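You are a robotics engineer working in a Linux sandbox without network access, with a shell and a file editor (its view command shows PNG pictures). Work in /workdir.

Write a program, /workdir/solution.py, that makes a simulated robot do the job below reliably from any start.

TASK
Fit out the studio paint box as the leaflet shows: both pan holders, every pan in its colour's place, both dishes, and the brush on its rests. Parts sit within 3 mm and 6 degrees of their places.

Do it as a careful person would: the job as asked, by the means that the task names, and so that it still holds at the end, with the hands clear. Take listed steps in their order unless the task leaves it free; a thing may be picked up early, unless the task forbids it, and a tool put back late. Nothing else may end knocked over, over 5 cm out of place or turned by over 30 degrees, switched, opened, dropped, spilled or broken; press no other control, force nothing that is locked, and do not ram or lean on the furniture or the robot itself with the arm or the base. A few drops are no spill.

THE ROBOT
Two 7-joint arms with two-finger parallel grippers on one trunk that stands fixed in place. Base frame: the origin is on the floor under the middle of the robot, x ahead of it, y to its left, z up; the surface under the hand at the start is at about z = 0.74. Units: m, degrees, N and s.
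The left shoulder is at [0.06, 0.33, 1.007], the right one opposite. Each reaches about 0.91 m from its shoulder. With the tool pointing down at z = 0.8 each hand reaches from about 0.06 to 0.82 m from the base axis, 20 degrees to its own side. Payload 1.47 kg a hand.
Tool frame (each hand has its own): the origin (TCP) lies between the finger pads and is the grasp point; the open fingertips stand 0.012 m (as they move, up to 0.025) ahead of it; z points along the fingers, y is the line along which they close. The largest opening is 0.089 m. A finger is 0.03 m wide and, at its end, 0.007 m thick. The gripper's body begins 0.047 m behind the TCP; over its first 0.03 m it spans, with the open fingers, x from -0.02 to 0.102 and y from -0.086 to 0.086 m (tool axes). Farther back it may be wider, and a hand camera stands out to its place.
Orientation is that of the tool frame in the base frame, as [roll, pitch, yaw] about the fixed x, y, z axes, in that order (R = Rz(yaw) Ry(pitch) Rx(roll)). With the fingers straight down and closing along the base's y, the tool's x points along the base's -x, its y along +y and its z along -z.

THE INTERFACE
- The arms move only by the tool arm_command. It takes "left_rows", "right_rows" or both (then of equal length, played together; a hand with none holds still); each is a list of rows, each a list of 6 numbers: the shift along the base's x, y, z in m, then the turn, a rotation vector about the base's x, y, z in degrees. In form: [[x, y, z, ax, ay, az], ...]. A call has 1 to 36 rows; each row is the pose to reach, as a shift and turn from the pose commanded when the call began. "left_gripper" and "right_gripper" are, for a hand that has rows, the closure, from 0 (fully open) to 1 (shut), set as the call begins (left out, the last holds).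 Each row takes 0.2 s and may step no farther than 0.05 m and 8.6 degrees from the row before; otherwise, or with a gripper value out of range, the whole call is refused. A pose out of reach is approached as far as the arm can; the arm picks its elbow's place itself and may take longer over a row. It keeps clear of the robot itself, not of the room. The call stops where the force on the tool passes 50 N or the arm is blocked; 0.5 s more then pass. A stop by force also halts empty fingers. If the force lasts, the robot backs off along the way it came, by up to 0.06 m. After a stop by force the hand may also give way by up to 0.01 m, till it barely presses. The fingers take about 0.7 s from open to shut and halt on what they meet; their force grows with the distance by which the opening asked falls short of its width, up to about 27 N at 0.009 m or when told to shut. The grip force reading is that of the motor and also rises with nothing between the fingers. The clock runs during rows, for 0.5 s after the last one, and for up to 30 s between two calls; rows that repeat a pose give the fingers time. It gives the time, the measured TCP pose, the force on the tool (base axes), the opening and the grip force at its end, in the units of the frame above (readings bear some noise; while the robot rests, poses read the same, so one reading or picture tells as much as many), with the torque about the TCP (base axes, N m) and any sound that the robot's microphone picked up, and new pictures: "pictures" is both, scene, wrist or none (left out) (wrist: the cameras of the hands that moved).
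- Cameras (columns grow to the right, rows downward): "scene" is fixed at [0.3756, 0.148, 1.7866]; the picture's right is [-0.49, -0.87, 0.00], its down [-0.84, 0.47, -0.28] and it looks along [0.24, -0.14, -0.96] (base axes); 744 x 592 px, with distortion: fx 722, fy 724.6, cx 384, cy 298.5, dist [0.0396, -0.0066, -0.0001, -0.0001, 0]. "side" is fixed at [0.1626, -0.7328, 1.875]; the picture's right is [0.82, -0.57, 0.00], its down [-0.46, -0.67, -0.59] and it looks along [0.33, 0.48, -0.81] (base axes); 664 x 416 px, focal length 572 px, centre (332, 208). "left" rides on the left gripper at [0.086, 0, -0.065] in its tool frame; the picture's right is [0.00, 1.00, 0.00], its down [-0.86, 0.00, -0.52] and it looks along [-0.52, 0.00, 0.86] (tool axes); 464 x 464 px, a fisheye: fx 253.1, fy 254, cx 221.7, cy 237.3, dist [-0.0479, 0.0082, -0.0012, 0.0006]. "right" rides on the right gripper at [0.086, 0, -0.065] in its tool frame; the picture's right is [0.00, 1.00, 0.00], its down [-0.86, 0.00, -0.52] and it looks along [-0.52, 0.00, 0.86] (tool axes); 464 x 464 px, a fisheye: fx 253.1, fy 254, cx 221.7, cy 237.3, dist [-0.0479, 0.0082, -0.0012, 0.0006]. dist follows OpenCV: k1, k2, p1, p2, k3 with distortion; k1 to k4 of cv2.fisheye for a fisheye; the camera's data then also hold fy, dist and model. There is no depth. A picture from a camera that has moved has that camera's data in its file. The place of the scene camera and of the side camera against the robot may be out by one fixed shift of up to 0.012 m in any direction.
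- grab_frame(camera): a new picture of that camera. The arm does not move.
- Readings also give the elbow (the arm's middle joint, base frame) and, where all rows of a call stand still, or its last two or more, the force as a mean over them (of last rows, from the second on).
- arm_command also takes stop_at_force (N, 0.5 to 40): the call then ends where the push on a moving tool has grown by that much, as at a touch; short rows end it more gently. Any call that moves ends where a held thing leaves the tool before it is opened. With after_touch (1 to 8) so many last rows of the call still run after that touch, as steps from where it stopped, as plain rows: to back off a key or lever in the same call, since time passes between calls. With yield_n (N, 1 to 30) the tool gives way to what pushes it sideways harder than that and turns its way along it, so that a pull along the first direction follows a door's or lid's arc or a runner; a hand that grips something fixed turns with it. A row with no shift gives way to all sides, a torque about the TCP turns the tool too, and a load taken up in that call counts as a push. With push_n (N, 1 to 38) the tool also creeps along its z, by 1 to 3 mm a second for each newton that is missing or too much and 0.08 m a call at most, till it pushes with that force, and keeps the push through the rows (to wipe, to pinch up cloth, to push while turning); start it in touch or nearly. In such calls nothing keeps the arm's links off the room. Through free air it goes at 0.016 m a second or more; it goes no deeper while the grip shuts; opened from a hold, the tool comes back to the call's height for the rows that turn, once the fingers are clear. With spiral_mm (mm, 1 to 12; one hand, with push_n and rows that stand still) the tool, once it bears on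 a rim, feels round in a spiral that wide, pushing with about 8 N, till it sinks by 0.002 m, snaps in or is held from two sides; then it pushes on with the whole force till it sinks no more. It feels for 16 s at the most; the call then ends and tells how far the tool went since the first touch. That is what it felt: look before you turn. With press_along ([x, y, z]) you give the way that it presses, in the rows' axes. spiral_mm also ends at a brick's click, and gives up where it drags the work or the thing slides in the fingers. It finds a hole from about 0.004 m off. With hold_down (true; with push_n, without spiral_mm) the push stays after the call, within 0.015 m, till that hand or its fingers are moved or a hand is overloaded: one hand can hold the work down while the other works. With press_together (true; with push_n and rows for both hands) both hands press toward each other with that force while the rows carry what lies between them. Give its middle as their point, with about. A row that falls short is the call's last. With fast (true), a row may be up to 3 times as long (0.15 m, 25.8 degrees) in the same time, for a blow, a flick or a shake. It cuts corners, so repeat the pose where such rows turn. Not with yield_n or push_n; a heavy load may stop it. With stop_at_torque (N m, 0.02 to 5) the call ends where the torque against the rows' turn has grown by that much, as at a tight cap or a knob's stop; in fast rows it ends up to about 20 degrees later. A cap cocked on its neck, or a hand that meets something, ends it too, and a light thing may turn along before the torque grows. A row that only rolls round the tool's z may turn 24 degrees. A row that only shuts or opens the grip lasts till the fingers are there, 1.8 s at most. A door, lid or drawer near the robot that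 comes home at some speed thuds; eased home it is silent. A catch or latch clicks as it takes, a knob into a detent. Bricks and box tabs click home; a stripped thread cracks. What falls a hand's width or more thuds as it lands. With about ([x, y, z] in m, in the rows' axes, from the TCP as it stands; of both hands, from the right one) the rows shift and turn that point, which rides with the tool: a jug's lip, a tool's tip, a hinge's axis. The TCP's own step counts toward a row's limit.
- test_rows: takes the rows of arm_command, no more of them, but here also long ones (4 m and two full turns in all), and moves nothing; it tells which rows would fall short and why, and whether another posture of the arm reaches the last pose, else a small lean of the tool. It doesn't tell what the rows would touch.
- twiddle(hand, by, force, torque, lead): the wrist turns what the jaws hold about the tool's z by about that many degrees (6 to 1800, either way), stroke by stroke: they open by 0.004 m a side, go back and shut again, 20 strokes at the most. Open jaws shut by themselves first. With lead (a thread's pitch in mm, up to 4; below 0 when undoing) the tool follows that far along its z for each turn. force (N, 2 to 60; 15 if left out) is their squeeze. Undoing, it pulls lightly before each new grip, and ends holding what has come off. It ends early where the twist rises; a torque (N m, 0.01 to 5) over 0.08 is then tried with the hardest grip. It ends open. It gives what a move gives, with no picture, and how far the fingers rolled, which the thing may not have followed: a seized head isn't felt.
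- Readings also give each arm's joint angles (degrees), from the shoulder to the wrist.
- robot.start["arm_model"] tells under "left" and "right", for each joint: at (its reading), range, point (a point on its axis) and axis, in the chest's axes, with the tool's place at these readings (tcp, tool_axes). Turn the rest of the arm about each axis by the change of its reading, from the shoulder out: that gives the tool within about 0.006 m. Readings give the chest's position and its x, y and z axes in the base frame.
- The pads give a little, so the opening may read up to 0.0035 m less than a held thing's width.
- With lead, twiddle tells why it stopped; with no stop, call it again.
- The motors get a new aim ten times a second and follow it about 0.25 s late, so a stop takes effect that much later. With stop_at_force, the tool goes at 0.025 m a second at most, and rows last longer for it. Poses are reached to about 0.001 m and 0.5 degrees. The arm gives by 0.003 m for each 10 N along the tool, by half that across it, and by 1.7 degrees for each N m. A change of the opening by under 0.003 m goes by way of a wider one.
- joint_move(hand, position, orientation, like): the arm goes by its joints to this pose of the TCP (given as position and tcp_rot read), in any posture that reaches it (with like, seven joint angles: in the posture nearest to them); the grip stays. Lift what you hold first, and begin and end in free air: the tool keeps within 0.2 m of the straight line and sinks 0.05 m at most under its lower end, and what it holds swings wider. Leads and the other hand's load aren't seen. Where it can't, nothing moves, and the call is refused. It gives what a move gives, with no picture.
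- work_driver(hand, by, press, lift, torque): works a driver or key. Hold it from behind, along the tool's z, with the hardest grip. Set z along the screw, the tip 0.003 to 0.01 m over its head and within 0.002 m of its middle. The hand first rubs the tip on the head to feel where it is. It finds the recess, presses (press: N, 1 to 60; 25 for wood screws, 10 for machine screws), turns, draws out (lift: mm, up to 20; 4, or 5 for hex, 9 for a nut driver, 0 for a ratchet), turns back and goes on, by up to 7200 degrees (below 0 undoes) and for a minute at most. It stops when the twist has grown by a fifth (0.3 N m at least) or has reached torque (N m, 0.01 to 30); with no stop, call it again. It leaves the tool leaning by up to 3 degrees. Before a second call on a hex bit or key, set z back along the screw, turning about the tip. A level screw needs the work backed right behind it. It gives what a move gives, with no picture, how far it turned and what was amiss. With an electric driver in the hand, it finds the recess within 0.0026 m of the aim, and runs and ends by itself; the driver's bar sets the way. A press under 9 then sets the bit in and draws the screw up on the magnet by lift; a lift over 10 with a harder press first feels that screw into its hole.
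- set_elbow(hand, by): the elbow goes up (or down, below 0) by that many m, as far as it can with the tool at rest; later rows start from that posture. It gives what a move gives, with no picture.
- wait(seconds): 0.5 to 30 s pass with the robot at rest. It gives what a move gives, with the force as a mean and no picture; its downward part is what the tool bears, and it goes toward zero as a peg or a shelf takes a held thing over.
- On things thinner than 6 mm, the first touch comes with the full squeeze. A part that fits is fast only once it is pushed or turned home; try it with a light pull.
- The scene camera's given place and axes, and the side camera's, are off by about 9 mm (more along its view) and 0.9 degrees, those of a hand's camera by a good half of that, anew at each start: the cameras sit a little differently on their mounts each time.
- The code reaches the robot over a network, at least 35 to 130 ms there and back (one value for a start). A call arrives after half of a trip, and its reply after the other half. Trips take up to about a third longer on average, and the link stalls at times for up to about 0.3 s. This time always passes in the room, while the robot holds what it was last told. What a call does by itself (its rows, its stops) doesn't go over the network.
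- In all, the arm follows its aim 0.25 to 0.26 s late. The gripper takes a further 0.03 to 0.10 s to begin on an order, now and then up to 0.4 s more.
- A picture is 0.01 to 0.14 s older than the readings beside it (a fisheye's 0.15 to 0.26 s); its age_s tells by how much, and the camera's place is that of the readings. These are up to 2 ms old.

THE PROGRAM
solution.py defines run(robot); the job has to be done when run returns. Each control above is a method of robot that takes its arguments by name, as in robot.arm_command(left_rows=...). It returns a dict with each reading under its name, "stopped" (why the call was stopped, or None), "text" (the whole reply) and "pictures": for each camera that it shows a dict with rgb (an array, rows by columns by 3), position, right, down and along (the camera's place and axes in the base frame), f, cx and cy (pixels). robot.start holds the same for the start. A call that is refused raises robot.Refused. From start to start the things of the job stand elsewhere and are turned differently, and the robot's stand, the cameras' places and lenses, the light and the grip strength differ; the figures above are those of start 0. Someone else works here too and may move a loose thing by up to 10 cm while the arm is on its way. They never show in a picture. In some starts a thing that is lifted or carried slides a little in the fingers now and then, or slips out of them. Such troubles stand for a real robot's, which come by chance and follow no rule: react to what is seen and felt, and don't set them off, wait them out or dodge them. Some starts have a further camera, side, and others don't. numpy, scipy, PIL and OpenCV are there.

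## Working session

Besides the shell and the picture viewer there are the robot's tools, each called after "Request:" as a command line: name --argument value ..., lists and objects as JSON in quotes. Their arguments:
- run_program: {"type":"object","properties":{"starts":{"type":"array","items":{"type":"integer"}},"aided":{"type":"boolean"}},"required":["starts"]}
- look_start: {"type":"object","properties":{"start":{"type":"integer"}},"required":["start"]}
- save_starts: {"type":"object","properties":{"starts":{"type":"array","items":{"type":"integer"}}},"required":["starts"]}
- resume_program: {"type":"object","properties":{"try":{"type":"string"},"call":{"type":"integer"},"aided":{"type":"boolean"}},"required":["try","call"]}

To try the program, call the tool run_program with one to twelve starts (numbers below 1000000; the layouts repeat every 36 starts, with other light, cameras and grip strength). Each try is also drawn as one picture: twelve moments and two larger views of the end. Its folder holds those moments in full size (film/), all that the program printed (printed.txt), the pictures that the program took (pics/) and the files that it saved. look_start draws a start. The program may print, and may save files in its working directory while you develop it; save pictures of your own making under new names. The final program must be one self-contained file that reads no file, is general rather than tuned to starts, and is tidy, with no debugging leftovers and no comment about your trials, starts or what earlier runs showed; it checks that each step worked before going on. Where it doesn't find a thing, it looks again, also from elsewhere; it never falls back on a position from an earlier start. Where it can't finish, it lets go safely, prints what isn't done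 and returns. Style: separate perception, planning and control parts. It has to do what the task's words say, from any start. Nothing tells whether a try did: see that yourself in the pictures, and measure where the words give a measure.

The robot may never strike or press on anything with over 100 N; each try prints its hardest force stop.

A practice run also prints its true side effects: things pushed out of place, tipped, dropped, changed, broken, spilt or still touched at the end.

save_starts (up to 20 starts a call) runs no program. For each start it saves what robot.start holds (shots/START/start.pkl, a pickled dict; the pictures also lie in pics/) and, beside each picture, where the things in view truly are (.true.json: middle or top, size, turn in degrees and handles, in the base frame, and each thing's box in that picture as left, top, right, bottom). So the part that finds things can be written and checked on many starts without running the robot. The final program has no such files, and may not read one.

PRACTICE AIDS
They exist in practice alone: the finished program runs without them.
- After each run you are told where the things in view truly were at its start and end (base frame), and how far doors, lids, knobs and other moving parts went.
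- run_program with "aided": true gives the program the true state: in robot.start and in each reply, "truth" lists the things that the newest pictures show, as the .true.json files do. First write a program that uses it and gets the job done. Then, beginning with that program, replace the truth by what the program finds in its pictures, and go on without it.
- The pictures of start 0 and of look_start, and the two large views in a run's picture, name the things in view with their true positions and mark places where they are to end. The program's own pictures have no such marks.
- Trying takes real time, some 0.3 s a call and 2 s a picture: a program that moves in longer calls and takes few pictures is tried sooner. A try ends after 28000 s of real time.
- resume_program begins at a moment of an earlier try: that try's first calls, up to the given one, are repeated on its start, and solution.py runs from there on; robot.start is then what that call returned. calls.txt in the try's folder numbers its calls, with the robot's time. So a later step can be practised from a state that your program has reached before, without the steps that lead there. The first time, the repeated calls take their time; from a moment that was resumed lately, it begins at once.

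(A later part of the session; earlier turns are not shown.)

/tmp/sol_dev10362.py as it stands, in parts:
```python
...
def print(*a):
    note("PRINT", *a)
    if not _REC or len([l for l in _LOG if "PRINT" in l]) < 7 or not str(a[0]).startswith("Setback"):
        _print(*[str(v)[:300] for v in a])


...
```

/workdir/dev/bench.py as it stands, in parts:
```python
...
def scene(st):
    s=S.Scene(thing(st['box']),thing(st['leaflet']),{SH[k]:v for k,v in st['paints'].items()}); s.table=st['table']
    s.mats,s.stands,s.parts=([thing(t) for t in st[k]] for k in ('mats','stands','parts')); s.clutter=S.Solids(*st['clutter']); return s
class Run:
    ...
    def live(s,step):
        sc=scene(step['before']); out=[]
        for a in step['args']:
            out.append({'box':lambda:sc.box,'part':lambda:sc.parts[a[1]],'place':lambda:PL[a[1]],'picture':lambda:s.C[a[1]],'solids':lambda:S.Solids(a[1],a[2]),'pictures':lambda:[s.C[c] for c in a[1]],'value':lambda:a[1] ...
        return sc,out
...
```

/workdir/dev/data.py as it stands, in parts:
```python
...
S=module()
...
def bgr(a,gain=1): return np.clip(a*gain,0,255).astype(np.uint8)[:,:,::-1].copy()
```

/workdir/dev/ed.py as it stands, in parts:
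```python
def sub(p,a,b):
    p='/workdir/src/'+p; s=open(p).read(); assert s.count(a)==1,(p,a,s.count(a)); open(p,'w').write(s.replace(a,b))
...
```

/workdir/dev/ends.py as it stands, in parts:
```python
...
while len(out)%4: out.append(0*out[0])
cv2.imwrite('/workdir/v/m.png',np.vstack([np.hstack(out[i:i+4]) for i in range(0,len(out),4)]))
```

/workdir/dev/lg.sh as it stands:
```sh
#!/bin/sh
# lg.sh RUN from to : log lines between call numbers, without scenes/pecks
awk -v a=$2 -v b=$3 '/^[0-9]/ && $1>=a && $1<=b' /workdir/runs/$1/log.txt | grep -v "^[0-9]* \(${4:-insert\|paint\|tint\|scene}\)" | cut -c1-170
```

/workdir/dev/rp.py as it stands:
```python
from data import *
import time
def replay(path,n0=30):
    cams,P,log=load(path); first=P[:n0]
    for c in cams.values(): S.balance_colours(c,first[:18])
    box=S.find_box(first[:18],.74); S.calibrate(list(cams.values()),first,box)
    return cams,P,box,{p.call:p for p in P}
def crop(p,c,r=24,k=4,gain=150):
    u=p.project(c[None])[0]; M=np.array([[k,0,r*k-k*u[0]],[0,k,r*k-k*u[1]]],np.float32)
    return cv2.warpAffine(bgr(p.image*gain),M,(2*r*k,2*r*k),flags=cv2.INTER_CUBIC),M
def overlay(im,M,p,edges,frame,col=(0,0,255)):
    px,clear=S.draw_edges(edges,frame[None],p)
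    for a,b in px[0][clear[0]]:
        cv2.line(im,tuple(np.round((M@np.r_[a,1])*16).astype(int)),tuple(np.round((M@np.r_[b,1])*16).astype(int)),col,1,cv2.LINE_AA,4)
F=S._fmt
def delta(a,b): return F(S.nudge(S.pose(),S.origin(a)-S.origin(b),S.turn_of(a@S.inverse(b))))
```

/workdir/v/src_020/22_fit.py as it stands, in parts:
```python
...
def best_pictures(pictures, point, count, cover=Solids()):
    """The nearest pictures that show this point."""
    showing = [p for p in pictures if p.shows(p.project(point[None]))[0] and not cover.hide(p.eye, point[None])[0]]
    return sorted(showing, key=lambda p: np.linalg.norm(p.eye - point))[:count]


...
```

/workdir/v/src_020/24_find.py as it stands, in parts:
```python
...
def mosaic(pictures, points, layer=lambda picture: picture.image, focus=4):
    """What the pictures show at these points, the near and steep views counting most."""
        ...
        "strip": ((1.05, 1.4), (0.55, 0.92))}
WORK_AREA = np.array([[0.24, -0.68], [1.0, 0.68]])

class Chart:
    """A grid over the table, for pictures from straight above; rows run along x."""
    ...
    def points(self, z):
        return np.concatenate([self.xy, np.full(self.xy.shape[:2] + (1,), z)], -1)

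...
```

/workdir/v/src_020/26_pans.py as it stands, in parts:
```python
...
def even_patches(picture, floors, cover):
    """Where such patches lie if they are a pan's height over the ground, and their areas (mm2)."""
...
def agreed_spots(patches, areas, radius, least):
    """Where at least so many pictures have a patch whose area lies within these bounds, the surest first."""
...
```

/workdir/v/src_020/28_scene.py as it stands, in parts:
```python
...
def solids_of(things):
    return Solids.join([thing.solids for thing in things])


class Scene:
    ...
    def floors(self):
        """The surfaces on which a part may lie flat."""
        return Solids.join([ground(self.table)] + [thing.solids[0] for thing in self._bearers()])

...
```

Request:
run_program --starts '[5,8,9,13,14,16,19,21,26]' --aided true

```text
start 5: the program ran to its end; ended at 1121 s after 416 calls; force stops 0; side effects: none; picture: runs/020_start5/film.png
truly, at the start (base frame, m): studio paint box middle [0.53, 0.032, 0.755], turned -7.0 degrees; full pan holder middle [0.678, 0.262, 0.77], turned -90.0 degrees; yellow full pan middle [0.39, 0.3, 0.745], turned -25.0 degrees; orange full pan middle [0.723, 0.096, 0.745], turned -105.0 degrees; red full pan middle [0.837, 0.333, 0.745], turned -1.0 degrees; pink full pan middle [0.562, 0.161, 0.754], turned 146.0 degrees; purple full pan middle [0.41, 0.165, 0.745], turned -169.0 degrees; blue full pan middle [0.634, 0.241, 0.754], turned -103.0 degrees; green full pan middle [0.615, 0.204, 0.754], turned 85.0 degrees; half pan holder middle [0.74, 0.262, 0.77], turned -90.0 degrees; cream half pan middle [0.658, -0.101, 0.745], turned -164.0 degrees; gold half pan middle [0.697, -0.326, 0.754], turned -108.0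 degrees; brown half pan middle [0.672, -0.291, 0.754], turned -160.0 degrees; green half pan middle [0.722, -0.415, 0.745], turned 35.0 degrees; teal half pan middle [0.538, -0.237, 0.754], turned 171.0 degrees; blue half pan middle [0.489, -0.21, 0.745], turned 66.0 degrees
truly, at the end (base frame, m): studio paint box middle [0.53, 0.032, 0.755], turned -7.0 degrees; full pan holder middle [0.537, 0.087, 0.765], turned -7.0 degrees; yellow full pan middle [0.458, 0.097, 0.763], turned -7.0 degrees; orange full pan middle [0.485, 0.093, 0.763], turned 173.0 degrees; red full pan middle [0.511, 0.09, 0.763], turned -7.0 degrees; pink full pan middle [0.537, 0.088, 0.763], turned 173.0 degrees; purple full pan middle [0.563, 0.084, 0.763], turned 173.0 degrees; blue full pan middle [0.589, 0.081, 0.763], turned 173.0 degrees; green full pan middle [0.616, 0.078, 0.763], turned 173.0 degrees; half pan holder middle [0.531, 0.037, 0.765], turned -7.0 degrees; cream half pan middle [0.451, 0.047, 0.763], turned 173.0 degrees; gold half pan middle [0.474, 0.044, 0.763], turned -7.0 degrees; brown half pan middle [0.496, 0.041, 0.763], turned 173.0 degrees; green half pan middle [0.52, 0.038, 0.763], turned -7.0 degrees; teal half pan middle [0.543, 0.036, 0.763], turned 173.0 degrees; blue half pan middle [0.565, 0.033, 0.763], turned -7.0 degrees
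Setback: dropped on purpose.
Setback: dropped on purpose.
Setback: dropped on purpose.
Setback: dropped on purpose.
The paint box is fitted out.
calls 417 real 1179s cpu 126s

start 8: the program ran to its end; ended at 1765 s after 615 calls; force stops 0; side effects: none; picture: runs/020_start8/film.png
truly, at the start (base frame, m): studio paint box middle [0.571, 0.104, 0.755], turned -98.0 degrees; full pan holder middle [0.678, 0.362, 0.77], turned -90.0 degrees; yellow full pan middle [0.721, 0.15, 0.745], turned 116.0 degrees; orange full pan middle [0.606, 0.334, 0.754], turned 150.0 degrees; red full pan middle [0.704, 0.215, 0.745], turned -79.0 degrees; pink full pan middle [0.454, 0.356, 0.745], turned 129.0 degrees; purple full pan middle [0.69, 0.486, 0.751], turned -23.0 degrees; blue full pan middle [0.433, 0.537, 0.745], turned -36.0 degrees; green full pan middle [0.617, 0.494, 0.749], turned 102.0 degrees; half pan holder middle [0.74, 0.362, 0.77], turned -90.0 degrees; cream half pan middle [0.794, -0.17, 0.745], turned 16.0 degrees; gold half pan middle [0.648, -0.221, 0.754], turned -34.0 degrees; brown half pan middle [0.402, -0.307, 0.745], turned 131.0 degrees; green half pan middle [0.647, -0.269, 0.754], turned 84.0 degrees; teal half pan middle [0.617, -0.074, 0.754], turned 98.0 degrees; blue half pan middle [0.484, -0.285, 0.745], turned 11.0 degrees
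truly, at the end (base frame, m): studio paint box middle [0.571, 0.104, 0.755], turned -98.0 degrees; full pan holder middle [0.626, 0.095, 0.765], turned 82.0 degrees; yellow full pan middle [0.637, 0.174, 0.763], turned -98.0 degrees; orange full pan middle [0.634, 0.148, 0.763], turned -98.0 degrees; red full pan middle [0.63, 0.122, 0.763], turned 82.0 degrees; pink full pan middle [0.626, 0.096, 0.763], turned -99.0 degrees; purple full pan middle [0.622, 0.07, 0.763], turned 82.0 degrees; blue full pan middle [0.619, 0.044, 0.763], turned -98.0 degrees; green full pan middle [0.614, 0.017, 0.763], turned -98.0 degrees; half pan holder middle [0.576, 0.103, 0.765], turned 82.0 degrees; cream half pan middle [0.588, 0.184, 0.763], turned -98.0 degrees; gold half pan middle [0.584, 0.161, 0.763], turned 82.0 degrees; brown half pan middle [0.581, 0.137, 0.763], turned -98.0 degrees; green half pan middle [0.578, 0.115, 0.763], turned -98.0 degrees; teal half pan middle [0.574, 0.092, 0.763], turned -98.0 degrees; blue half pan middle [0.571, 0.07, 0.763], turned 82.0 degrees
Setback: dropped on purpose.
Setback: no way was found to fill full pan 7.
Setback: dropped on purpose.
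Setback: dropped on purpose.
Setback: dropped on purpose.
Setback: the fingers do not hold the brush as they should.
The paint box is fitted out.
calls 616 real 1777s cpu 261s

start 9: the program ran to its end; ended at 1926 s after 676 calls; force stops 0; side effects: none; picture: runs/020_start9/film.png
truly, at the start (base frame, m): studio paint box middle [0.505, -0.059, 0.755], turned 167.0 degrees; full pan holder middle [0.678, 0.212, 0.77], turned -90.0 degrees; yellow full pan middle [0.388, 0.234, 0.745], turned -47.0 degrees; red full pan middle [0.836, 0.225, 0.745], turned 121.0 degrees; pink full pan middle [0.521, 0.129, 0.752], turned 91.0 degrees; purple full pan middle [0.642, 0.389, 0.745], turned 161.0 degrees; blue full pan middle [0.475, 0.31, 0.745], turned 110.0 degrees; green full pan middle [0.735, -0.075, 0.745], turned -1.0 degrees; half pan holder middle [0.743, 0.212, 0.77], turned -91.0 degrees; cream half pan middle [0.727, -0.155, 0.745], turned 61.0 degrees; gold half pan middle [0.64, -0.438, 0.745], turned 92.0 degrees; brown half pan middle [0.668, -0.002, 0.745], turned -25.0 degrees; green half pan middle [0.601, -0.254, 0.754], turned 162.0 degrees; teal half pan middle [0.726, -0.441, 0.749], turned 166.0 degrees; blue half pan middle [0.421, -0.357, 0.745], turned -106.0 degrees; grey half pan middle [0.765, -0.389, 0.745], turned 9.0 degrees
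truly, at the end (base frame, m): studio paint box middle [0.505, -0.059, 0.755], turned 167.0 degrees; full pan holder middle [0.492, -0.113, 0.765], turned -13.0 degrees; yellow full pan middle [0.57, -0.132, 0.763], turned -14.0 degrees; orange full pan middle [0.543, -0.126, 0.763], turned -13.0 degrees; red full pan middle [0.518, -0.119, 0.763], turned -13.0 degrees; pink full pan middle [0.229, 0.022, 0.745], turned -13.0 degrees; purple full pan middle [0.467, -0.107, 0.763], turned -13.0 degrees; blue full pan middle [0.441, -0.102, 0.763], turned 167.0 degrees; green full pan middle [0.416, -0.095, 0.763], turned -13.0 degrees; half pan holder middle [0.503, -0.064, 0.765], turned -13.0 degrees; cream half pan middle [0.582, -0.083, 0.763], turned -13.0 degrees; gold half pan middle [0.559, -0.078, 0.763], turned -13.0 degrees; brown half pan middle [0.537, -0.072, 0.763], turned -13.0 degrees; green half pan middle [0.515, -0.067, 0.763], turned 167.0 degrees; teal half pan middle [0.492, -0.062, 0.763], turned 167.0 degrees; blue half pan middle [0.47, -0.057, 0.763], turned -13.0 degrees
Setback: the left hand stopped short (stopped in row 10 (left hand): the held thing left the tool; the commanded pose is now the measured one).
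Setback: the full pan is not where it was seen.
Setback: dropped on purpose.
Setback: dropped on purpose.
Setback: no way was found to fill full pan 4.
Setback: no way was found to fill full pan 4.
Not done: full pan 4.
calls 677 real 2126s cpu 519s

start 13: the program ran to its end; ended at 1198 s after 448 calls; force stops 0; side effects: none; picture: runs/020_start13/film.png
truly, at the start (base frame, m): studio paint box middle [0.53, -0.041, 0.755], turned 89.0 degrees; full pan holder middle [0.728, 0.212, 0.77], turned -90.0 degrees; yellow full pan middle [0.864, 0.303, 0.745], turned -98.0 degrees; orange full pan middle [0.668, -0.063, 0.745], turned 167.0 degrees; red full pan middle [0.461, 0.362, 0.745], turned 159.0 degrees; pink full pan middle [0.686, -0.113, 0.745], turned 37.0 degrees; purple full pan middle [0.584, 0.395, 0.745], turned 152.0 degrees; blue full pan middle [0.454, 0.164, 0.745], turned 111.0 degrees; green full pan middle [0.52, 0.178, 0.745], turned 115.0 degrees; half pan holder middle [0.79, 0.212, 0.77], turned -90.0 degrees; cream half pan middle [0.528, -0.335, 0.745], turned 28.0 degrees; gold half pan middle [0.677, -0.188, 0.745], turned -89.0 degrees; brown half pan middle [0.714, -0.389, 0.754], turned -67.0 degrees; green half pan middle [0.446, -0.328, 0.745], turned 8.0 degrees; teal half pan middle [0.601, -0.291, 0.754], turned -116.0 degrees; blue half pan middle [0.672, -0.252, 0.754], turned -106.0 degrees
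truly, at the end (base frame, m): studio paint box middle [0.53, -0.041, 0.755], turned 89.0 degrees; full pan holder middle [0.474, -0.041, 0.765], turned -91.0 degrees; yellow full pan middle [0.474, -0.12, 0.763], turned -91.0 degrees; orange full pan middle [0.474, -0.094, 0.763], turned -90.0 degrees; red full pan middle [0.474, -0.068, 0.763], turned 89.0 degrees; pink full pan middle [0.474, -0.041, 0.763], turned 89.0 degrees; purple full pan middle [0.474, -0.015, 0.763], turned 89.0 degrees; blue full pan middle [0.474, 0.012, 0.763], turned 89.0 degrees; green full pan middle [0.474, 0.038, 0.763], turned 90.0 degrees; half pan holder middle [0.525, -0.041, 0.765], turned 89.0 degrees; cream half pan middle [0.524, -0.122, 0.763], turned 90.0 degrees; gold half pan middle [0.524, -0.099, 0.763], turned -91.0 degrees; brown half pan middle [0.524, -0.076, 0.763], turned 90.0 degrees; green half pan middle [0.525, -0.053, 0.763], turned 89.0 degrees; teal half pan middle [0.525, -0.029, 0.763], turned -90.0 degrees; blue half pan middle [0.525, -0.006, 0.763], turned -90.0 degrees
Setback: dropped on purpose.
Setback: dropped on purpose.
Setback: the dish is not where it was seen.
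Setback: the fingers do not hold the dish as they should.
Setback: dropped on purpose.
The paint box is fitted out.
calls 449 real 1206s cpu 123s

start 14: the program ran to its end; ended at 1530 s after 546 calls; force stops 0; side effects: none; picture: runs/020_start14/film.png
truly, at the start (base frame, m): studio paint box middle [0.646, -0.033, 0.755], turned 11.0 degrees; full pan holder middle [0.728, 0.212, 0.77], turned -90.0 degrees; yellow full pan middle [0.732, 0.369, 0.745], turned -95.0 degrees; orange full pan middle [0.759, 0.174, 0.754], turned -163.0 degrees; red full pan middle [0.542, 0.382, 0.745], turned 156.0 degrees; pink full pan middle [0.86, 0.216, 0.745], turned -100.0 degrees; purple full pan middle [0.683, 0.236, 0.754], turned -47.0 degrees; blue full pan middle [0.479, 0.299, 0.745], turned 9.0 degrees; green full pan middle [0.428, 0.101, 0.745], turned 11.0 degrees; half pan holder middle [0.79, 0.212, 0.77], turned -90.0 degrees; cream half pan middle [0.535, -0.454, 0.745], turned 58.0 degrees; gold half pan middle [0.5, -0.313, 0.745], turned 2.0 degrees; brown half pan middle [0.654, -0.314, 0.754], turned -142.0 degrees; green half pan middle [0.526, -0.41, 0.745], turned 15.0 degrees; teal half pan middle [0.735, -0.409, 0.754], turned -152.0 degrees; blue half pan middle [0.601, -0.166, 0.745], turned 100.0 degrees
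truly, at the end (base frame, m): studio paint box middle [0.644, -0.031, 0.755], turned 11.0 degrees; full pan holder middle [0.634, 0.024, 0.765], turned 11.0 degrees; yellow full pan middle [0.557, 0.009, 0.763], turned -169.0 degrees; orange full pan middle [0.582, 0.014, 0.763], turned -169.0 degrees; red full pan middle [0.608, 0.019, 0.763], turned -169.0 degrees; pink full pan middle [0.634, 0.024, 0.763], turned -169.0 degrees; purple full pan middle [0.661, 0.028, 0.763], turned 11.0 degrees; blue full pan middle [0.686, 0.034, 0.763], turned 11.0 degrees; green full pan middle [0.712, 0.039, 0.763], turned 11.0 degrees; half pan holder middle [0.644, -0.026, 0.765], turned -169.0 degrees; cream half pan middle [0.564, -0.041, 0.763], turned -169.0 degrees; gold half pan middle [0.587, -0.037, 0.763], turned 11.0 degrees; brown half pan middle [0.609, -0.032, 0.763], turned -169.0 degrees; green half pan middle [0.633, -0.028, 0.763], turned 11.0 degrees; teal half pan middle [0.655, -0.024, 0.763], turned -170.0 degrees; blue half pan middle [0.678, -0.019, 0.763], turned -169.0 degrees
Setback: dropped on purpose.
Setback: dropped on purpose.
Setback: dropped on purpose.
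Setback: dropped on purpose.
Setback: dropped on purpose.
Setback: dropped on purpose.
The paint box is fitted out.
calls 547 real 1526s cpu 219s

start 16: the program ran to its end; ended at 1710 s after 620 calls; force stops 0; side effects: none; picture: runs/020_start16/film.png
truly, at the start (base frame, m): studio paint box middle [0.62, -0.1, 0.755], turned -90.0 degrees; full pan holder middle [0.728, 0.162, 0.77], turned -90.0 degrees; yellow full pan middle [0.677, 0.292, 0.749], turned -86.0 degrees; orange full pan middle [0.497, 0.059, 0.745], turned -178.0 degrees; red full pan middle [0.653, 0.224, 0.754], turned 15.0 degrees; pink full pan middle [0.518, 0.259, 0.745], turned -178.0 degrees; purple full pan middle [0.597, 0.029, 0.749], turned -104.0 degrees; blue full pan middle [0.78, -0.001, 0.745], turned 151.0 degrees; green full pan middle [0.664, 0.324, 0.745], turned -62.0 degrees; half pan holder middle [0.79, 0.162, 0.77], turned -90.0 degrees; cream half pan middle [0.72, -0.45, 0.754], turned -140.0 degrees; gold half pan middle [0.586, -0.266, 0.754], turned 10.0 degrees; brown half pan middle [0.565, -0.35, 0.745], turned 165.0 degrees; green half pan middle [0.682, -0.413, 0.754], turned -116.0 degrees; teal half pan middle [0.77, -0.486, 0.754], turned 49.0 degrees; blue half pan middle [0.782, -0.121, 0.745], turned -43.0 degrees
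truly, at the end (base frame, m): studio paint box middle [0.62, -0.1, 0.755], turned -90.0 degrees; full pan holder middle [0.676, -0.1, 0.765], turned -90.0 degrees; yellow full pan middle [0.676, -0.02, 0.763], turned 90.0 degrees; orange full pan middle [0.676, -0.047, 0.763], turned -90.0 degrees; red full pan middle [0.676, -0.073, 0.763], turned 90.0 degrees; pink full pan middle [0.676, -0.099, 0.763], turned -90.0 degrees; purple full pan middle [0.676, -0.126, 0.763], turned -90.0 degrees; blue full pan middle [0.676, -0.152, 0.763], turned 90.0 degrees; green full pan middle [0.676, -0.178, 0.763], turned -90.0 degrees; half pan holder middle [0.625, -0.099, 0.765], turned 90.0 degrees; cream half pan middle [0.625, -0.019, 0.763], turned -90.0 degrees; gold half pan middle [0.625, -0.041, 0.763], turned 90.0 degrees; brown half pan middle [0.625, -0.065, 0.763], turned -90.0 degrees; green half pan middle [0.625, -0.088, 0.763], turned -90.0 degrees; teal half pan middle [0.626, -0.111, 0.763], turned -90.0 degrees; blue half pan middle [0.625, -0.134, 0.763], turned -90.0 degrees
Setback: the half pan holder is not where it was seen.
Setback: the full pan is not where it was seen.
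Setback: the fingers do not hold the half pan as they should.
Setback: the right hand stopped short (stopped in row 9 (right hand): the held thing left the tool; the commanded pose is now the measured one).
Setback: the right hand stopped short (stopped in row 9 (right hand): the held thing left the tool; the commanded pose is now the measured one).
The paint box is fitted out.
calls 621 real 1629s cpu 206s

start 19: the program ran to its end; ended at 1879 s after 684 calls; force stops 0; side effects: none; picture: runs/020_start19/film.png
truly, at the start (base frame, m): studio paint box middle [0.554, 0.105, 0.755], turned -91.0 degrees; full pan holder middle [0.678, 0.362, 0.77], turned -90.0 degrees; yellow full pan middle [0.801, 0.431, 0.745], turned -115.0 degrees; orange full pan middle [0.442, 0.559, 0.745], turned -57.0 degrees; red full pan middle [0.458, 0.314, 0.745], turned -95.0 degrees; pink full pan middle [0.645, 0.322, 0.754], turned 88.0 degrees; purple full pan middle [0.741, 0.477, 0.754], turned -61.0 degrees; blue full pan middle [0.492, 0.262, 0.745], turned 1.0 degrees; green full pan middle [0.738, 0.199, 0.745], turned -146.0 degrees; half pan holder middle [0.74, 0.362, 0.77], turned -90.0 degrees; cream half pan middle [0.669, -0.145, 0.754], turned 121.0 degrees; gold half pan middle [0.745, -0.069, 0.754], turned -130.0 degrees; brown half pan middle [0.772, -0.233, 0.745], turned -18.0 degrees; green half pan middle [0.391, -0.124, 0.745], turned 136.0 degrees; teal half pan middle [0.6, -0.208, 0.754], turned 98.0 degrees; blue half pan middle [0.698, -0.064, 0.754], turned -116.0 degrees
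truly, at the end (base frame, m): studio paint box middle [0.553, 0.105, 0.755], turned -91.0 degrees; full pan holder middle [0.61, 0.104, 0.765], turned -91.0 degrees; yellow full pan middle [0.611, 0.183, 0.763], turned 89.0 degrees; orange full pan middle [0.61, 0.157, 0.763], turned 89.0 degrees; red full pan middle [0.61, 0.13, 0.763], turned -91.0 degrees; pink full pan middle [0.61, 0.104, 0.763], turned -91.0 degrees; purple full pan middle [0.609, 0.078, 0.763], turned -91.0 degrees; blue full pan middle [0.609, 0.051, 0.763], turned -91.0 degrees; green full pan middle [0.609, 0.024, 0.763], turned 89.0 degrees; half pan holder middle [0.558, 0.105, 0.765], turned -91.0 degrees; cream half pan middle [0.559, 0.186, 0.763], turned -91.0 degrees; gold half pan middle [0.559, 0.163, 0.763], turned -90.0 degrees; brown half pan middle [0.559, 0.139, 0.763], turned 90.0 degrees; green half pan middle [0.558, 0.117, 0.763], turned 89.0 degrees; teal half pan middle [0.558, 0.093, 0.763], turned -91.0 degrees; blue half pan middle [0.557, 0.07, 0.763], turned -90.0 degrees
Setback: dropped on purpose.
Setback: no way was found to fill half pan 1, half pan 2, half pan 3.
Setback: no way was found to fill half pan 1, half pan 2.
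Setback: dropped on purpose.
Setback: dropped on purpose.
Setback: no way was found to fill dish 2.
Not done: dish 2.
calls 685 real 1831s cpu 273s

start 21: the program ran to its end; ended at 1515 s after 535 calls; force stops 0; side effects: none; picture: runs/020_start21/film.png
truly, at the start (base frame, m): studio paint box middle [0.57, 0.0, 0.755], turned -90.0 degrees; full pan holder middle [0.678, 0.262, 0.77], turned -90.0 degrees; yellow full pan middle [0.461, 0.345, 0.745], turned 66.0 degrees; orange full pan middle [0.859, 0.246, 0.745], turned 88.0 degrees; red full pan middle [0.471, 0.246, 0.745], turned 71.0 degrees; pink full pan middle [0.583, 0.363, 0.754], turned -36.0 degrees; purple full pan middle [0.811, 0.27, 0.745], turned 149.0 degrees; blue full pan middle [0.706, 0.139, 0.751], turned 161.0 degrees; green full pan middle [0.641, 0.392, 0.749], turned -90.0 degrees; half pan holder middle [0.74, 0.262, 0.77], turned -90.0 degrees; cream half pan middle [0.588, -0.405, 0.745], turned -84.0 degrees; gold half pan middle [0.476, -0.379, 0.745], turned 143.0 degrees; brown half pan middle [0.71, 0.052, 0.745], turned 57.0 degrees; green half pan middle [0.345, -0.284, 0.745], turned 121.0 degrees; teal half pan middle [0.732, -0.124, 0.745], turned 143.0 degrees; blue half pan middle [0.649, -0.201, 0.754], turned -149.0 degrees
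truly, at the end (base frame, m): studio paint box middle [0.567, 0.002, 0.755], turned -90.0 degrees; full pan holder middle [0.623, 0.002, 0.765], turned -90.0 degrees; yellow full pan middle [0.624, 0.081, 0.763], turned -90.0 degrees; orange full pan middle [0.623, 0.054, 0.763], turned 90.0 degrees; red full pan middle [0.624, 0.028, 0.763], turned 90.0 degrees; pink full pan middle [0.623, 0.002, 0.763], turned -91.0 degrees; purple full pan middle [0.623, -0.024, 0.763], turned 90.0 degrees; blue full pan middle [0.623, -0.051, 0.763], turned 90.0 degrees; green full pan middle [0.623, -0.077, 0.763], turned 90.0 degrees; half pan holder middle [0.573, 0.002, 0.765], turned -90.0 degrees; cream half pan middle [0.573, 0.083, 0.763], turned 89.0 degrees; gold half pan middle [0.573, 0.06, 0.763], turned 90.0 degrees; brown half pan middle [0.573, 0.037, 0.763], turned 90.0 degrees; green half pan middle [0.572, 0.013, 0.763], turned -90.0 degrees; teal half pan middle [0.573, -0.01, 0.763], turned 89.0 degrees; blue half pan middle [0.573, -0.033, 0.763], turned -90.0 degrees
Setback: dropped on purpose.
Setback: dropped on purpose.
Setback: dropped on purpose.
Setback: dropped on purpose.
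Setback: dropped on purpose.
The paint box is fitted out.
calls 536 real 1541s cpu 207s

start 26: the program ran to its end; ended at 1533 s after 534 calls; force stops 0; side effects: none; picture: runs/020_start26/film.png
truly, at the start (base frame, m): studio paint box middle [0.62, -0.05, 0.755], turned 95.0 degrees; full pan holder middle [0.678, 0.212, 0.77], turned -90.0 degrees; yellow full pan middle [0.866, 0.221, 0.745], turned 48.0 degrees; orange full pan middle [0.473, 0.1, 0.745], turned -149.0 degrees; red full pan middle [0.408, 0.174, 0.745], turned 113.0 degrees; pink full pan middle [0.525, 0.331, 0.753], turned 47.0 degrees; purple full pan middle [0.668, 0.337, 0.75], turned -39.0 degrees; blue full pan middle [0.439, -0.083, 0.745], turned 119.0 degrees; green full pan middle [0.632, 0.114, 0.754], turned 14.0 degrees; half pan holder middle [0.74, 0.212, 0.77], turned -90.0 degrees; cream half pan middle [0.673, -0.424, 0.754], turned -178.0 degrees; gold half pan middle [0.63, -0.314, 0.754], turned -23.0 degrees; brown half pan middle [0.571, -0.261, 0.754], turned -14.0 degrees; green half pan middle [0.355, -0.29, 0.745], turned -103.0 degrees; teal half pan middle [0.845, -0.303, 0.745], turned -126.0 degrees; blue half pan middle [0.569, -0.463, 0.745], turned 154.0 degrees
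truly, at the end (base frame, m): studio paint box middle [0.617, -0.052, 0.755], turned 95.0 degrees; full pan holder middle [0.561, -0.057, 0.765], turned -85.0 degrees; yellow full pan middle [0.569, -0.136, 0.763], turned -84.0 degrees; orange full pan middle [0.566, -0.11, 0.763], turned 95.0 degrees; red full pan middle [0.564, -0.084, 0.763], turned 95.0 degrees; pink full pan middle [0.561, -0.057, 0.763], turned -85.0 degrees; purple full pan middle [0.559, -0.031, 0.763], turned -85.0 degrees; blue full pan middle [0.556, -0.005, 0.763], turned -85.0 degrees; green full pan middle [0.554, 0.022, 0.763], turned -85.0 degrees; half pan holder middle [0.613, -0.052, 0.765], turned -85.0 degrees; cream half pan middle [0.62, -0.133, 0.763], turned 95.0 degrees; gold half pan middle [0.618, -0.11, 0.763], turned 95.0 degrees; brown half pan middle [0.616, -0.086, 0.763], turned 96.0 degrees; green half pan middle [0.614, -0.063, 0.763], turned -85.0 degrees; teal half pan middle [0.611, -0.04, 0.763], turned 95.0 degrees; blue half pan middle [0.609, -0.017, 0.763], turned -85.0 degrees
Setback: dropped on purpose.
Setback: dropped on purpose.
Setback: the fingers do not hold the full pan as they should.
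Setback: the half pan is not where it was seen.
Setback: dropped on purpose.
The paint box is fitted out.
calls 535 real 1507s cpu 160s
```

```bash
cd /workdir; (for r in 19 8 16; do python dev/snap.py 020_start$r v/src_020; done > /tmp/s1.txt 2>&1 &); (for r in 9 13 ; do python dev/snap.py 020_start$r v/src_020; done > /tmp/s2.txt 2>&1 &) ; sh dev/lg.sh 020_start19 290 700 'insert\|paint\|tint\|scene\|proud\|box\|confirm .* True\|held\|track' | sed 's/half pan/hp/g; s/full pan/fp/g' | head -70
```

```text
290 confirm hp 1 False 3 [-5.5 -0.2 0.0|0.0 0.0 -0.2] -0.09
290 again <hp 559.7,185.8,761.4 y-92 l0 q0.50> <hp 559.7,185.8,761.4 y0 l0 q0.00>
294 confirm hp 2 False 3 [-3.3 6.0 0.0|0.0 0.0 -1.6] 0.03
294 again <hp 558.6,162.8,761.4 y-90 l0 q0.50> <hp 558.6,162.8,761.4 y0 l0 q0.00>
298 again <hp 559.4,134.4,764.6 y80 l34 q0.18> <hp 558.5,136.9,762.1 y90 l15 q0.48>
298 PRINT Setback: no way was found to fill hp 1, hp 2, hp 3.
349 again <hp 558.9,133.8,764.2 y88 l32 q0.18> <hp 559.2,136.5,761.6 y90 l22 q0.43>
353 again <dish 562.6,164.2,777.3 y-10 l0 q0.78> <dish 562.5,164.4,777.6 y-4 l0 q0.81>
353 carry left <dish 562.5,164.4,777.6 y-4 l0 q0.81> -> aside[370.0 30.0 750.6|0.0 0.0 -15.7] w54/68 lean0 cost0.11 tip[ 0.  0. -1.]
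364 again <dish 370.6,29.8,749.4 y-16 l0 q0.81> <dish 370.7,30.2,749.7 y-1 l0 q0.76>
364 carry left <hp 559.2,136.5,761.6 y90 l22 q0.43> -> aside[340.0 -60.0 746.5|-11.7 11.8 88.7] w19/33 lean2 cost0.54 tip[9. 0. 0.]
377 again <hp 340.2,-60.4,744.8 y89 l15 q0.43> <hp 340.4,-61.3,743.4 y89 l0 q0.88>
377 carry left <hp 340.4,-61.3,743.4 y89 l0 q0.88> -> hp 3 w19/33 lean0 cost0.19 tip[6. 0. 0.]
385 PRINT Setback: no way was found to fill hp 1, hp 2.
446 again <dish 370.6,30.3,749.7 y-9 l0 q0.61> <dish 370.5,30.3,749.4 y-15 l0 q0.75>
446 carry left <dish 370.5,30.3,749.4 y-15 l0 q0.75> -> dish 1 w54/68 lean0 cost0.11 tip[-0. -0. -1.]
457 again <dish 453.9,-79.1,749.4 y9 l0 q0.70> <dish 454.0,-79.2,749.7 y-15 l0 q0.74>
457 carry right <dish 454.0,-79.2,749.7 y-15 l0 q0.74> -> dish 2 w54/68 lean0 cost0.12 tip[-0. -0. -1.]
462 SABOTAGE dish 2 0.70
465 PRINT Setback: dropped on purpose.
490 again <brush 731.8,-161.8,759.3 y-90 l0 q0.86> <brush 731.7,-161.9,759.4 y-90 l0 q0.86>
490 carry right <brush 731.7,-161.9,759.4 y-90 l0 q0.86> -> brush w10/24 lean0 cost0.32 tip[ 0.  0. -4.]
493 SABOTAGE brush 1.00
496 PRINT Setback: dropped on purpose.
521 PRINT Setback: no way was found to fill dish 2.
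568 PRINT Setback: no way was found to fill dish 2.
615 PRINT Setback: no way was found to fill dish 2.
680 confirm hp 6 False 5 [-0.0 -0.4 0.0|0.0 0.0 0.3] 0.83
684 PRINT Not done: dish 2.
```

View /workdir/runs/020_start19/film.png

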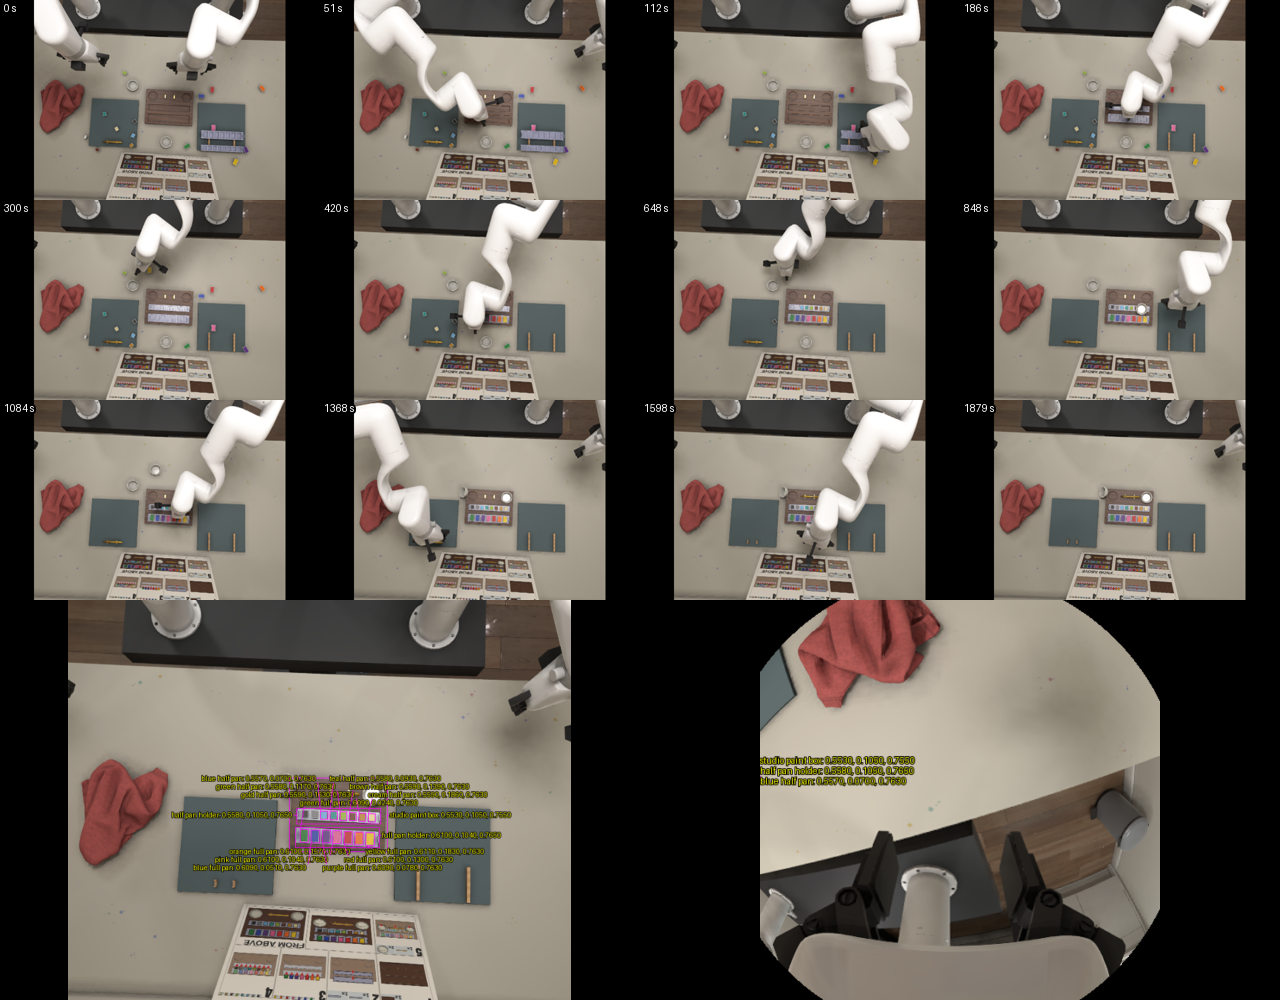

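```bash
cd /workdir/dev && cat > t58.py <<'EOF'
from rp import *
out=[]
S.WORK_AREA[:]=[[0.0,-0.9],[1.1,0.9]]
for name,lo,hi in (('020_start19',570,616),('020_start9',520,620),('019_start71',250,299),('018_start17',285,334)):
    cams,P,box,C=replay('/workdir/runs/'+name); V=[p for p in P if lo<=p.call<=hi]
    ch=S.Chart(2.5*S.MM); im=bgr(S.mosaic(V,ch.points(.74))*150)[::-1,::-1].copy()
    for x in (.1,.24,1.0): cv2.line(im,(0,int((1.1-x)/.0025)),(720,int((1.1-x)/.0025)),(0,0,255),1)
    for y in (-.68,.68): cv2.line(im,(int((.9-y)/.0025),0),(int((.9-y)/.0025),440),(0,0,255),1)
    out.append(im)
cv2.imwrite('/workdir/v/m.png',np.vstack([np.hstack(out[:2]),np.hstack(out[2:])]))
EOF
python t58.py
```

```text
(no output)
```

View /workdir/v/m.png

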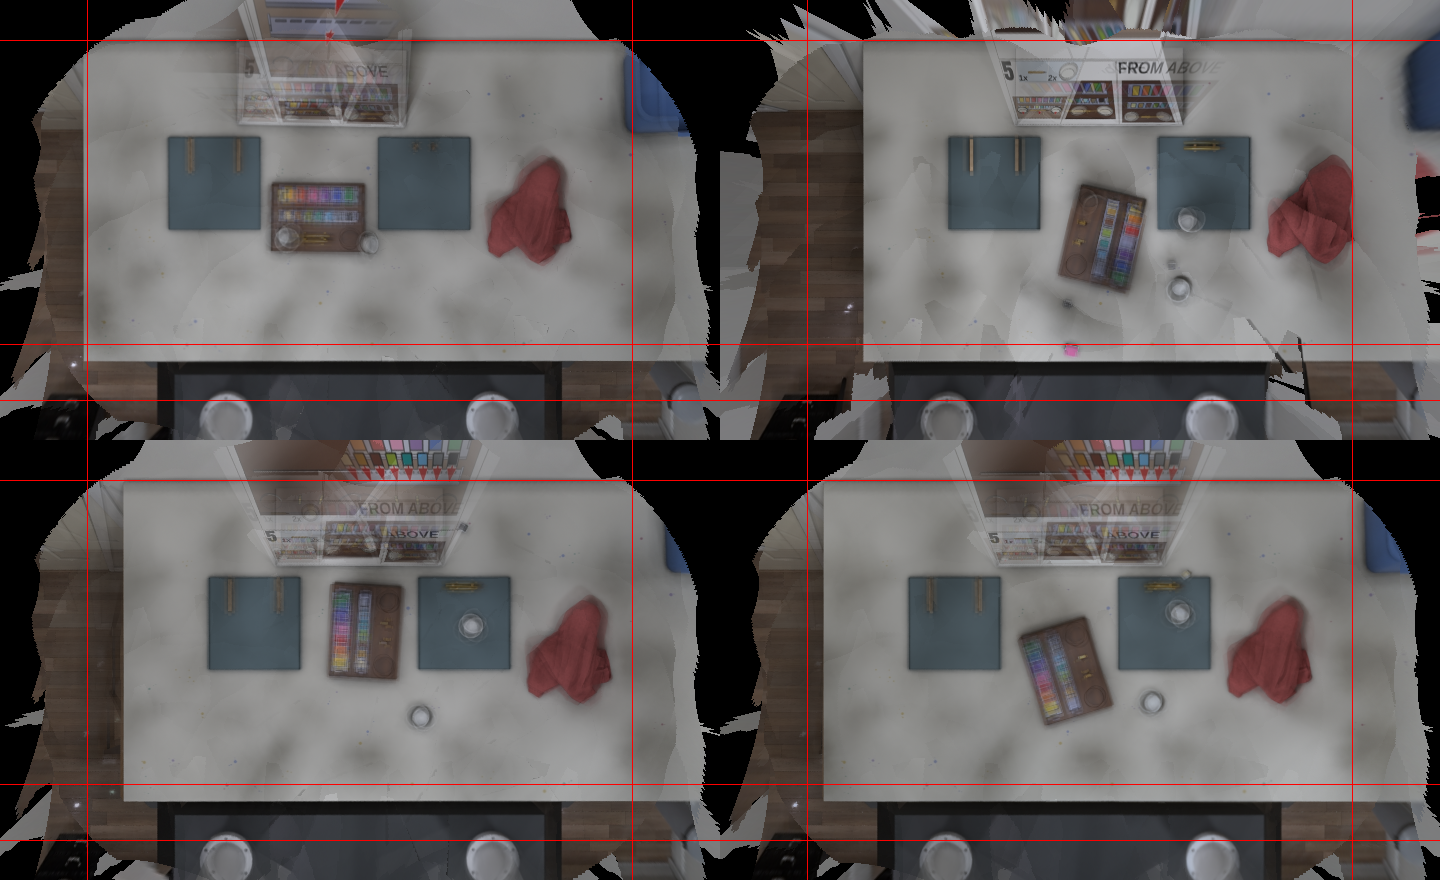

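```bash
cd /workdir/dev && python - <<'EOF'
from ed import *
sub('24_find.py','np.array([[0.24, -0.68], [1.0, 0.68]])','np.array([[0.2, -0.68], [1.0, 0.68]])')
EOF
cat > t59.py <<'EOF'
from rp import *
cams,P,box,C=replay('/workdir/runs/020_start19'); V=[p for p in P if 570<=p.call<=680]; c=np.array([.49,-.025,.765])
ims=[crop(p,c,r=60,k=2)[0] for p in S.best_pictures(V,c,15)]
cv2.imwrite('/workdir/v/m.png',np.vstack([np.hstack(ims[i:i+5]) for i in range(0,15,5)]))
EOF
python t59.py; awk '/^28[0-9] scene/,/missing/' ../runs/020_start19/log.txt | cut -c1-120; cat /tmp/s1.txt /tmp/s2.txt | grep -v Setb
```

```text
285 scene 
   brush <brush 731.9,-162.1,759.2 y-90 l0 q0.86>
   dish 1 <dish 562.8,164.4,777.4 y1 l0 q0.75>
   dish 2 <dish 454.1,-78.9,749.2 y4 l0 q0.61>
   - <half pan 559.4,134.4,764.6 y80 l34 q0.18>
   half pan 1 <half pan 559.7,185.8,761.4 y-92 l0 q0.50>
   half pan 2 <half pan 558.6,162.8,761.4 y-90 l0 q0.50>
   - <cradle 731.9,-162.1,748.2 y-90 l0 q1.00>
   - <strip 711.1,302.5,752.9 y90 l0 q0.83>
   - <strip 711.1,422.7,752.6 y90 l0 q0.78>
   - <mat 640.2,-162.0,742.9 y-0 l0 q0.87>
   - <mat 640.2,362.7,742.9 y0 l0 q0.88>
   - <box 553.6,104.8,756.4 y-91 l0 q0.96>
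   - <leaflet 779.2,94.7,738.4 y-91 l0 q0.98>
   missing ['half pan 3'] clutter 70
```

View /workdir/v/m.png

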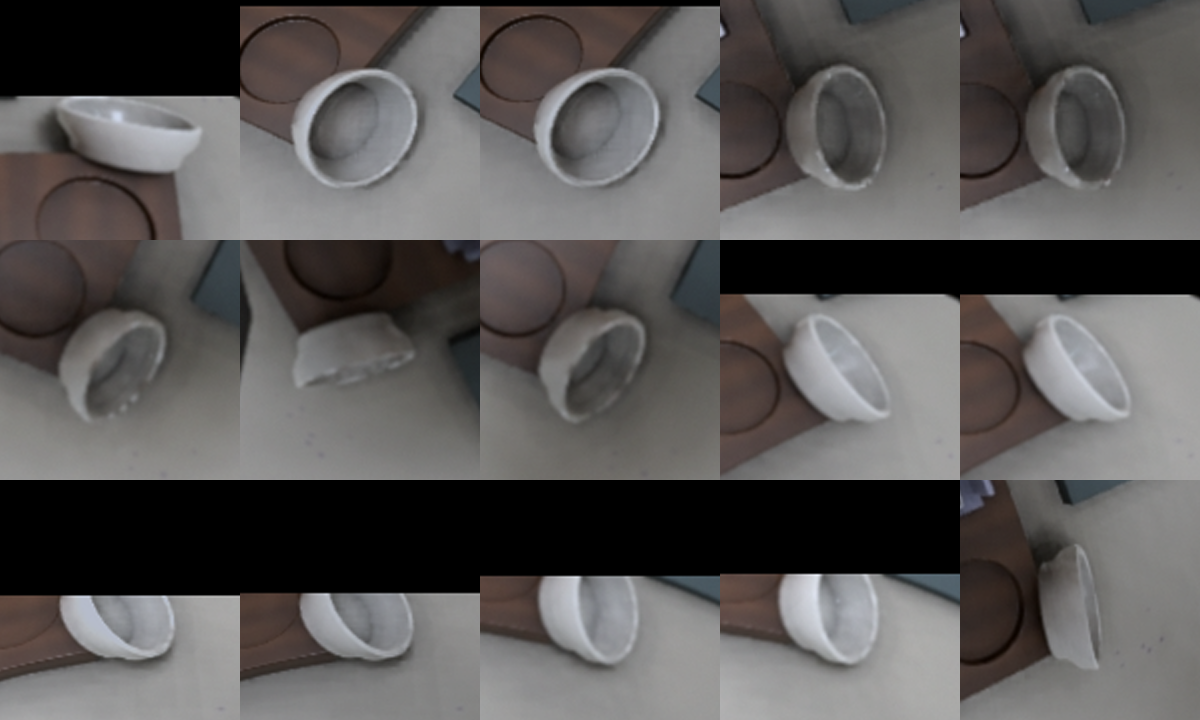

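```bash
cd /workdir/dev && sleep 240; cat /tmp/s1.txt /tmp/s2.txt | grep -v Setb; cat > t60.py <<'EOF'
from bench import *
R=Run('020_start19'); c=np.array([.49,-.025,.765])
for st in R.steps:
    if st['kind']!='update' or st['call']<470: continue
    sc,a=R.live(st); P=a[0]; sc=scene(st['after'])
    fl=sc.floors(); cover=S.solids_of([sc.leaflet]+sc.parts)
    pat=[S.even_patches(p,fl,cover) for p in P]; print(st['call'],len(P))
    for p,q in zip(P,pat):
        q=q[(np.linalg.norm(q[:,:2]-c[:2],axis=1)<.04)&(q[:,3]>100)&(q[:,3]<5000)]
        if len(q) and len(P)<20: print('   ',p.call,[((r[:3]-c)/S.MM).round(0).tolist()+[round(r[3])] for r in q])
    for lo in (500,250):
        sp=S.agreed_spots(pat,(lo,2600),16*S.MM,1); print('  ',lo,len(sp),[((s-c)/S.MM).round(0).tolist() for s in sp if np.linalg.norm((s-c)[:2])<.04])
EOF
python t60.py
```

```text
020_start19 117 684 685
487 18
    471 [[-2.0, -11.0, -16.0, 411], [-6.0, 7.0, -16.0, 391]]
    472 [[-26.0, 2.0, -16.0, 251]]
    481 [[-0.0, -7.0, -16.0, 594]]
    482 [[-4.0, 2.0, -16.0, 131], [-4.0, -12.0, -16.0, 223], [-36.0, 11.0, -16.0, 171]]
    483 [[-3.0, 5.0, -16.0, 488]]
   500 9 [[-0.0, -7.0, -16.0]]
   250 24 [[-3.0, -2.0, -16.0], [-26.0, 2.0, -16.0]]
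518 18
    502 [[-0.0, -11.0, -16.0, 399], [-4.0, 8.0, -16.0, 342]]
    503 [[-26.0, 2.0, -16.0, 328]]
    512 [[1.0, -10.0, -16.0, 416], [-1.0, 1.0, -16.0, 163], [-2.0, -3.0, -16.0, 1158]]
    513 [[-6.0, -11.0, -16.0, 267], [-5.0, 3.0, -16.0, 153], [-36.0, 11.0, -16.0, 195]]
    514 [[-3.0, 4.0, -16.0, 491]]
   500 9 [[-2.0, -3.0, -16.0]]
   250 20 [[-2.0, -6.0, -16.0], [-26.0, 2.0, -16.0]]
568 44
   500 13 [[-4.0, 3.0, -16.0], [6.0, -21.0, -16.0]]
   250 27 [[-5.0, -3.0, -16.0]]
615 44
   500 12 [[-3.0, 1.0, -16.0], [6.0, -21.0, -16.0]]
   250 26 [[-5.0, -2.0, -16.0]]
665 44
   500 13 [[-7.0, 0.0, -16.0], [5.0, -20.0, -16.0]]
   250 29 [[-5.0, -1.0, -16.0]]
```

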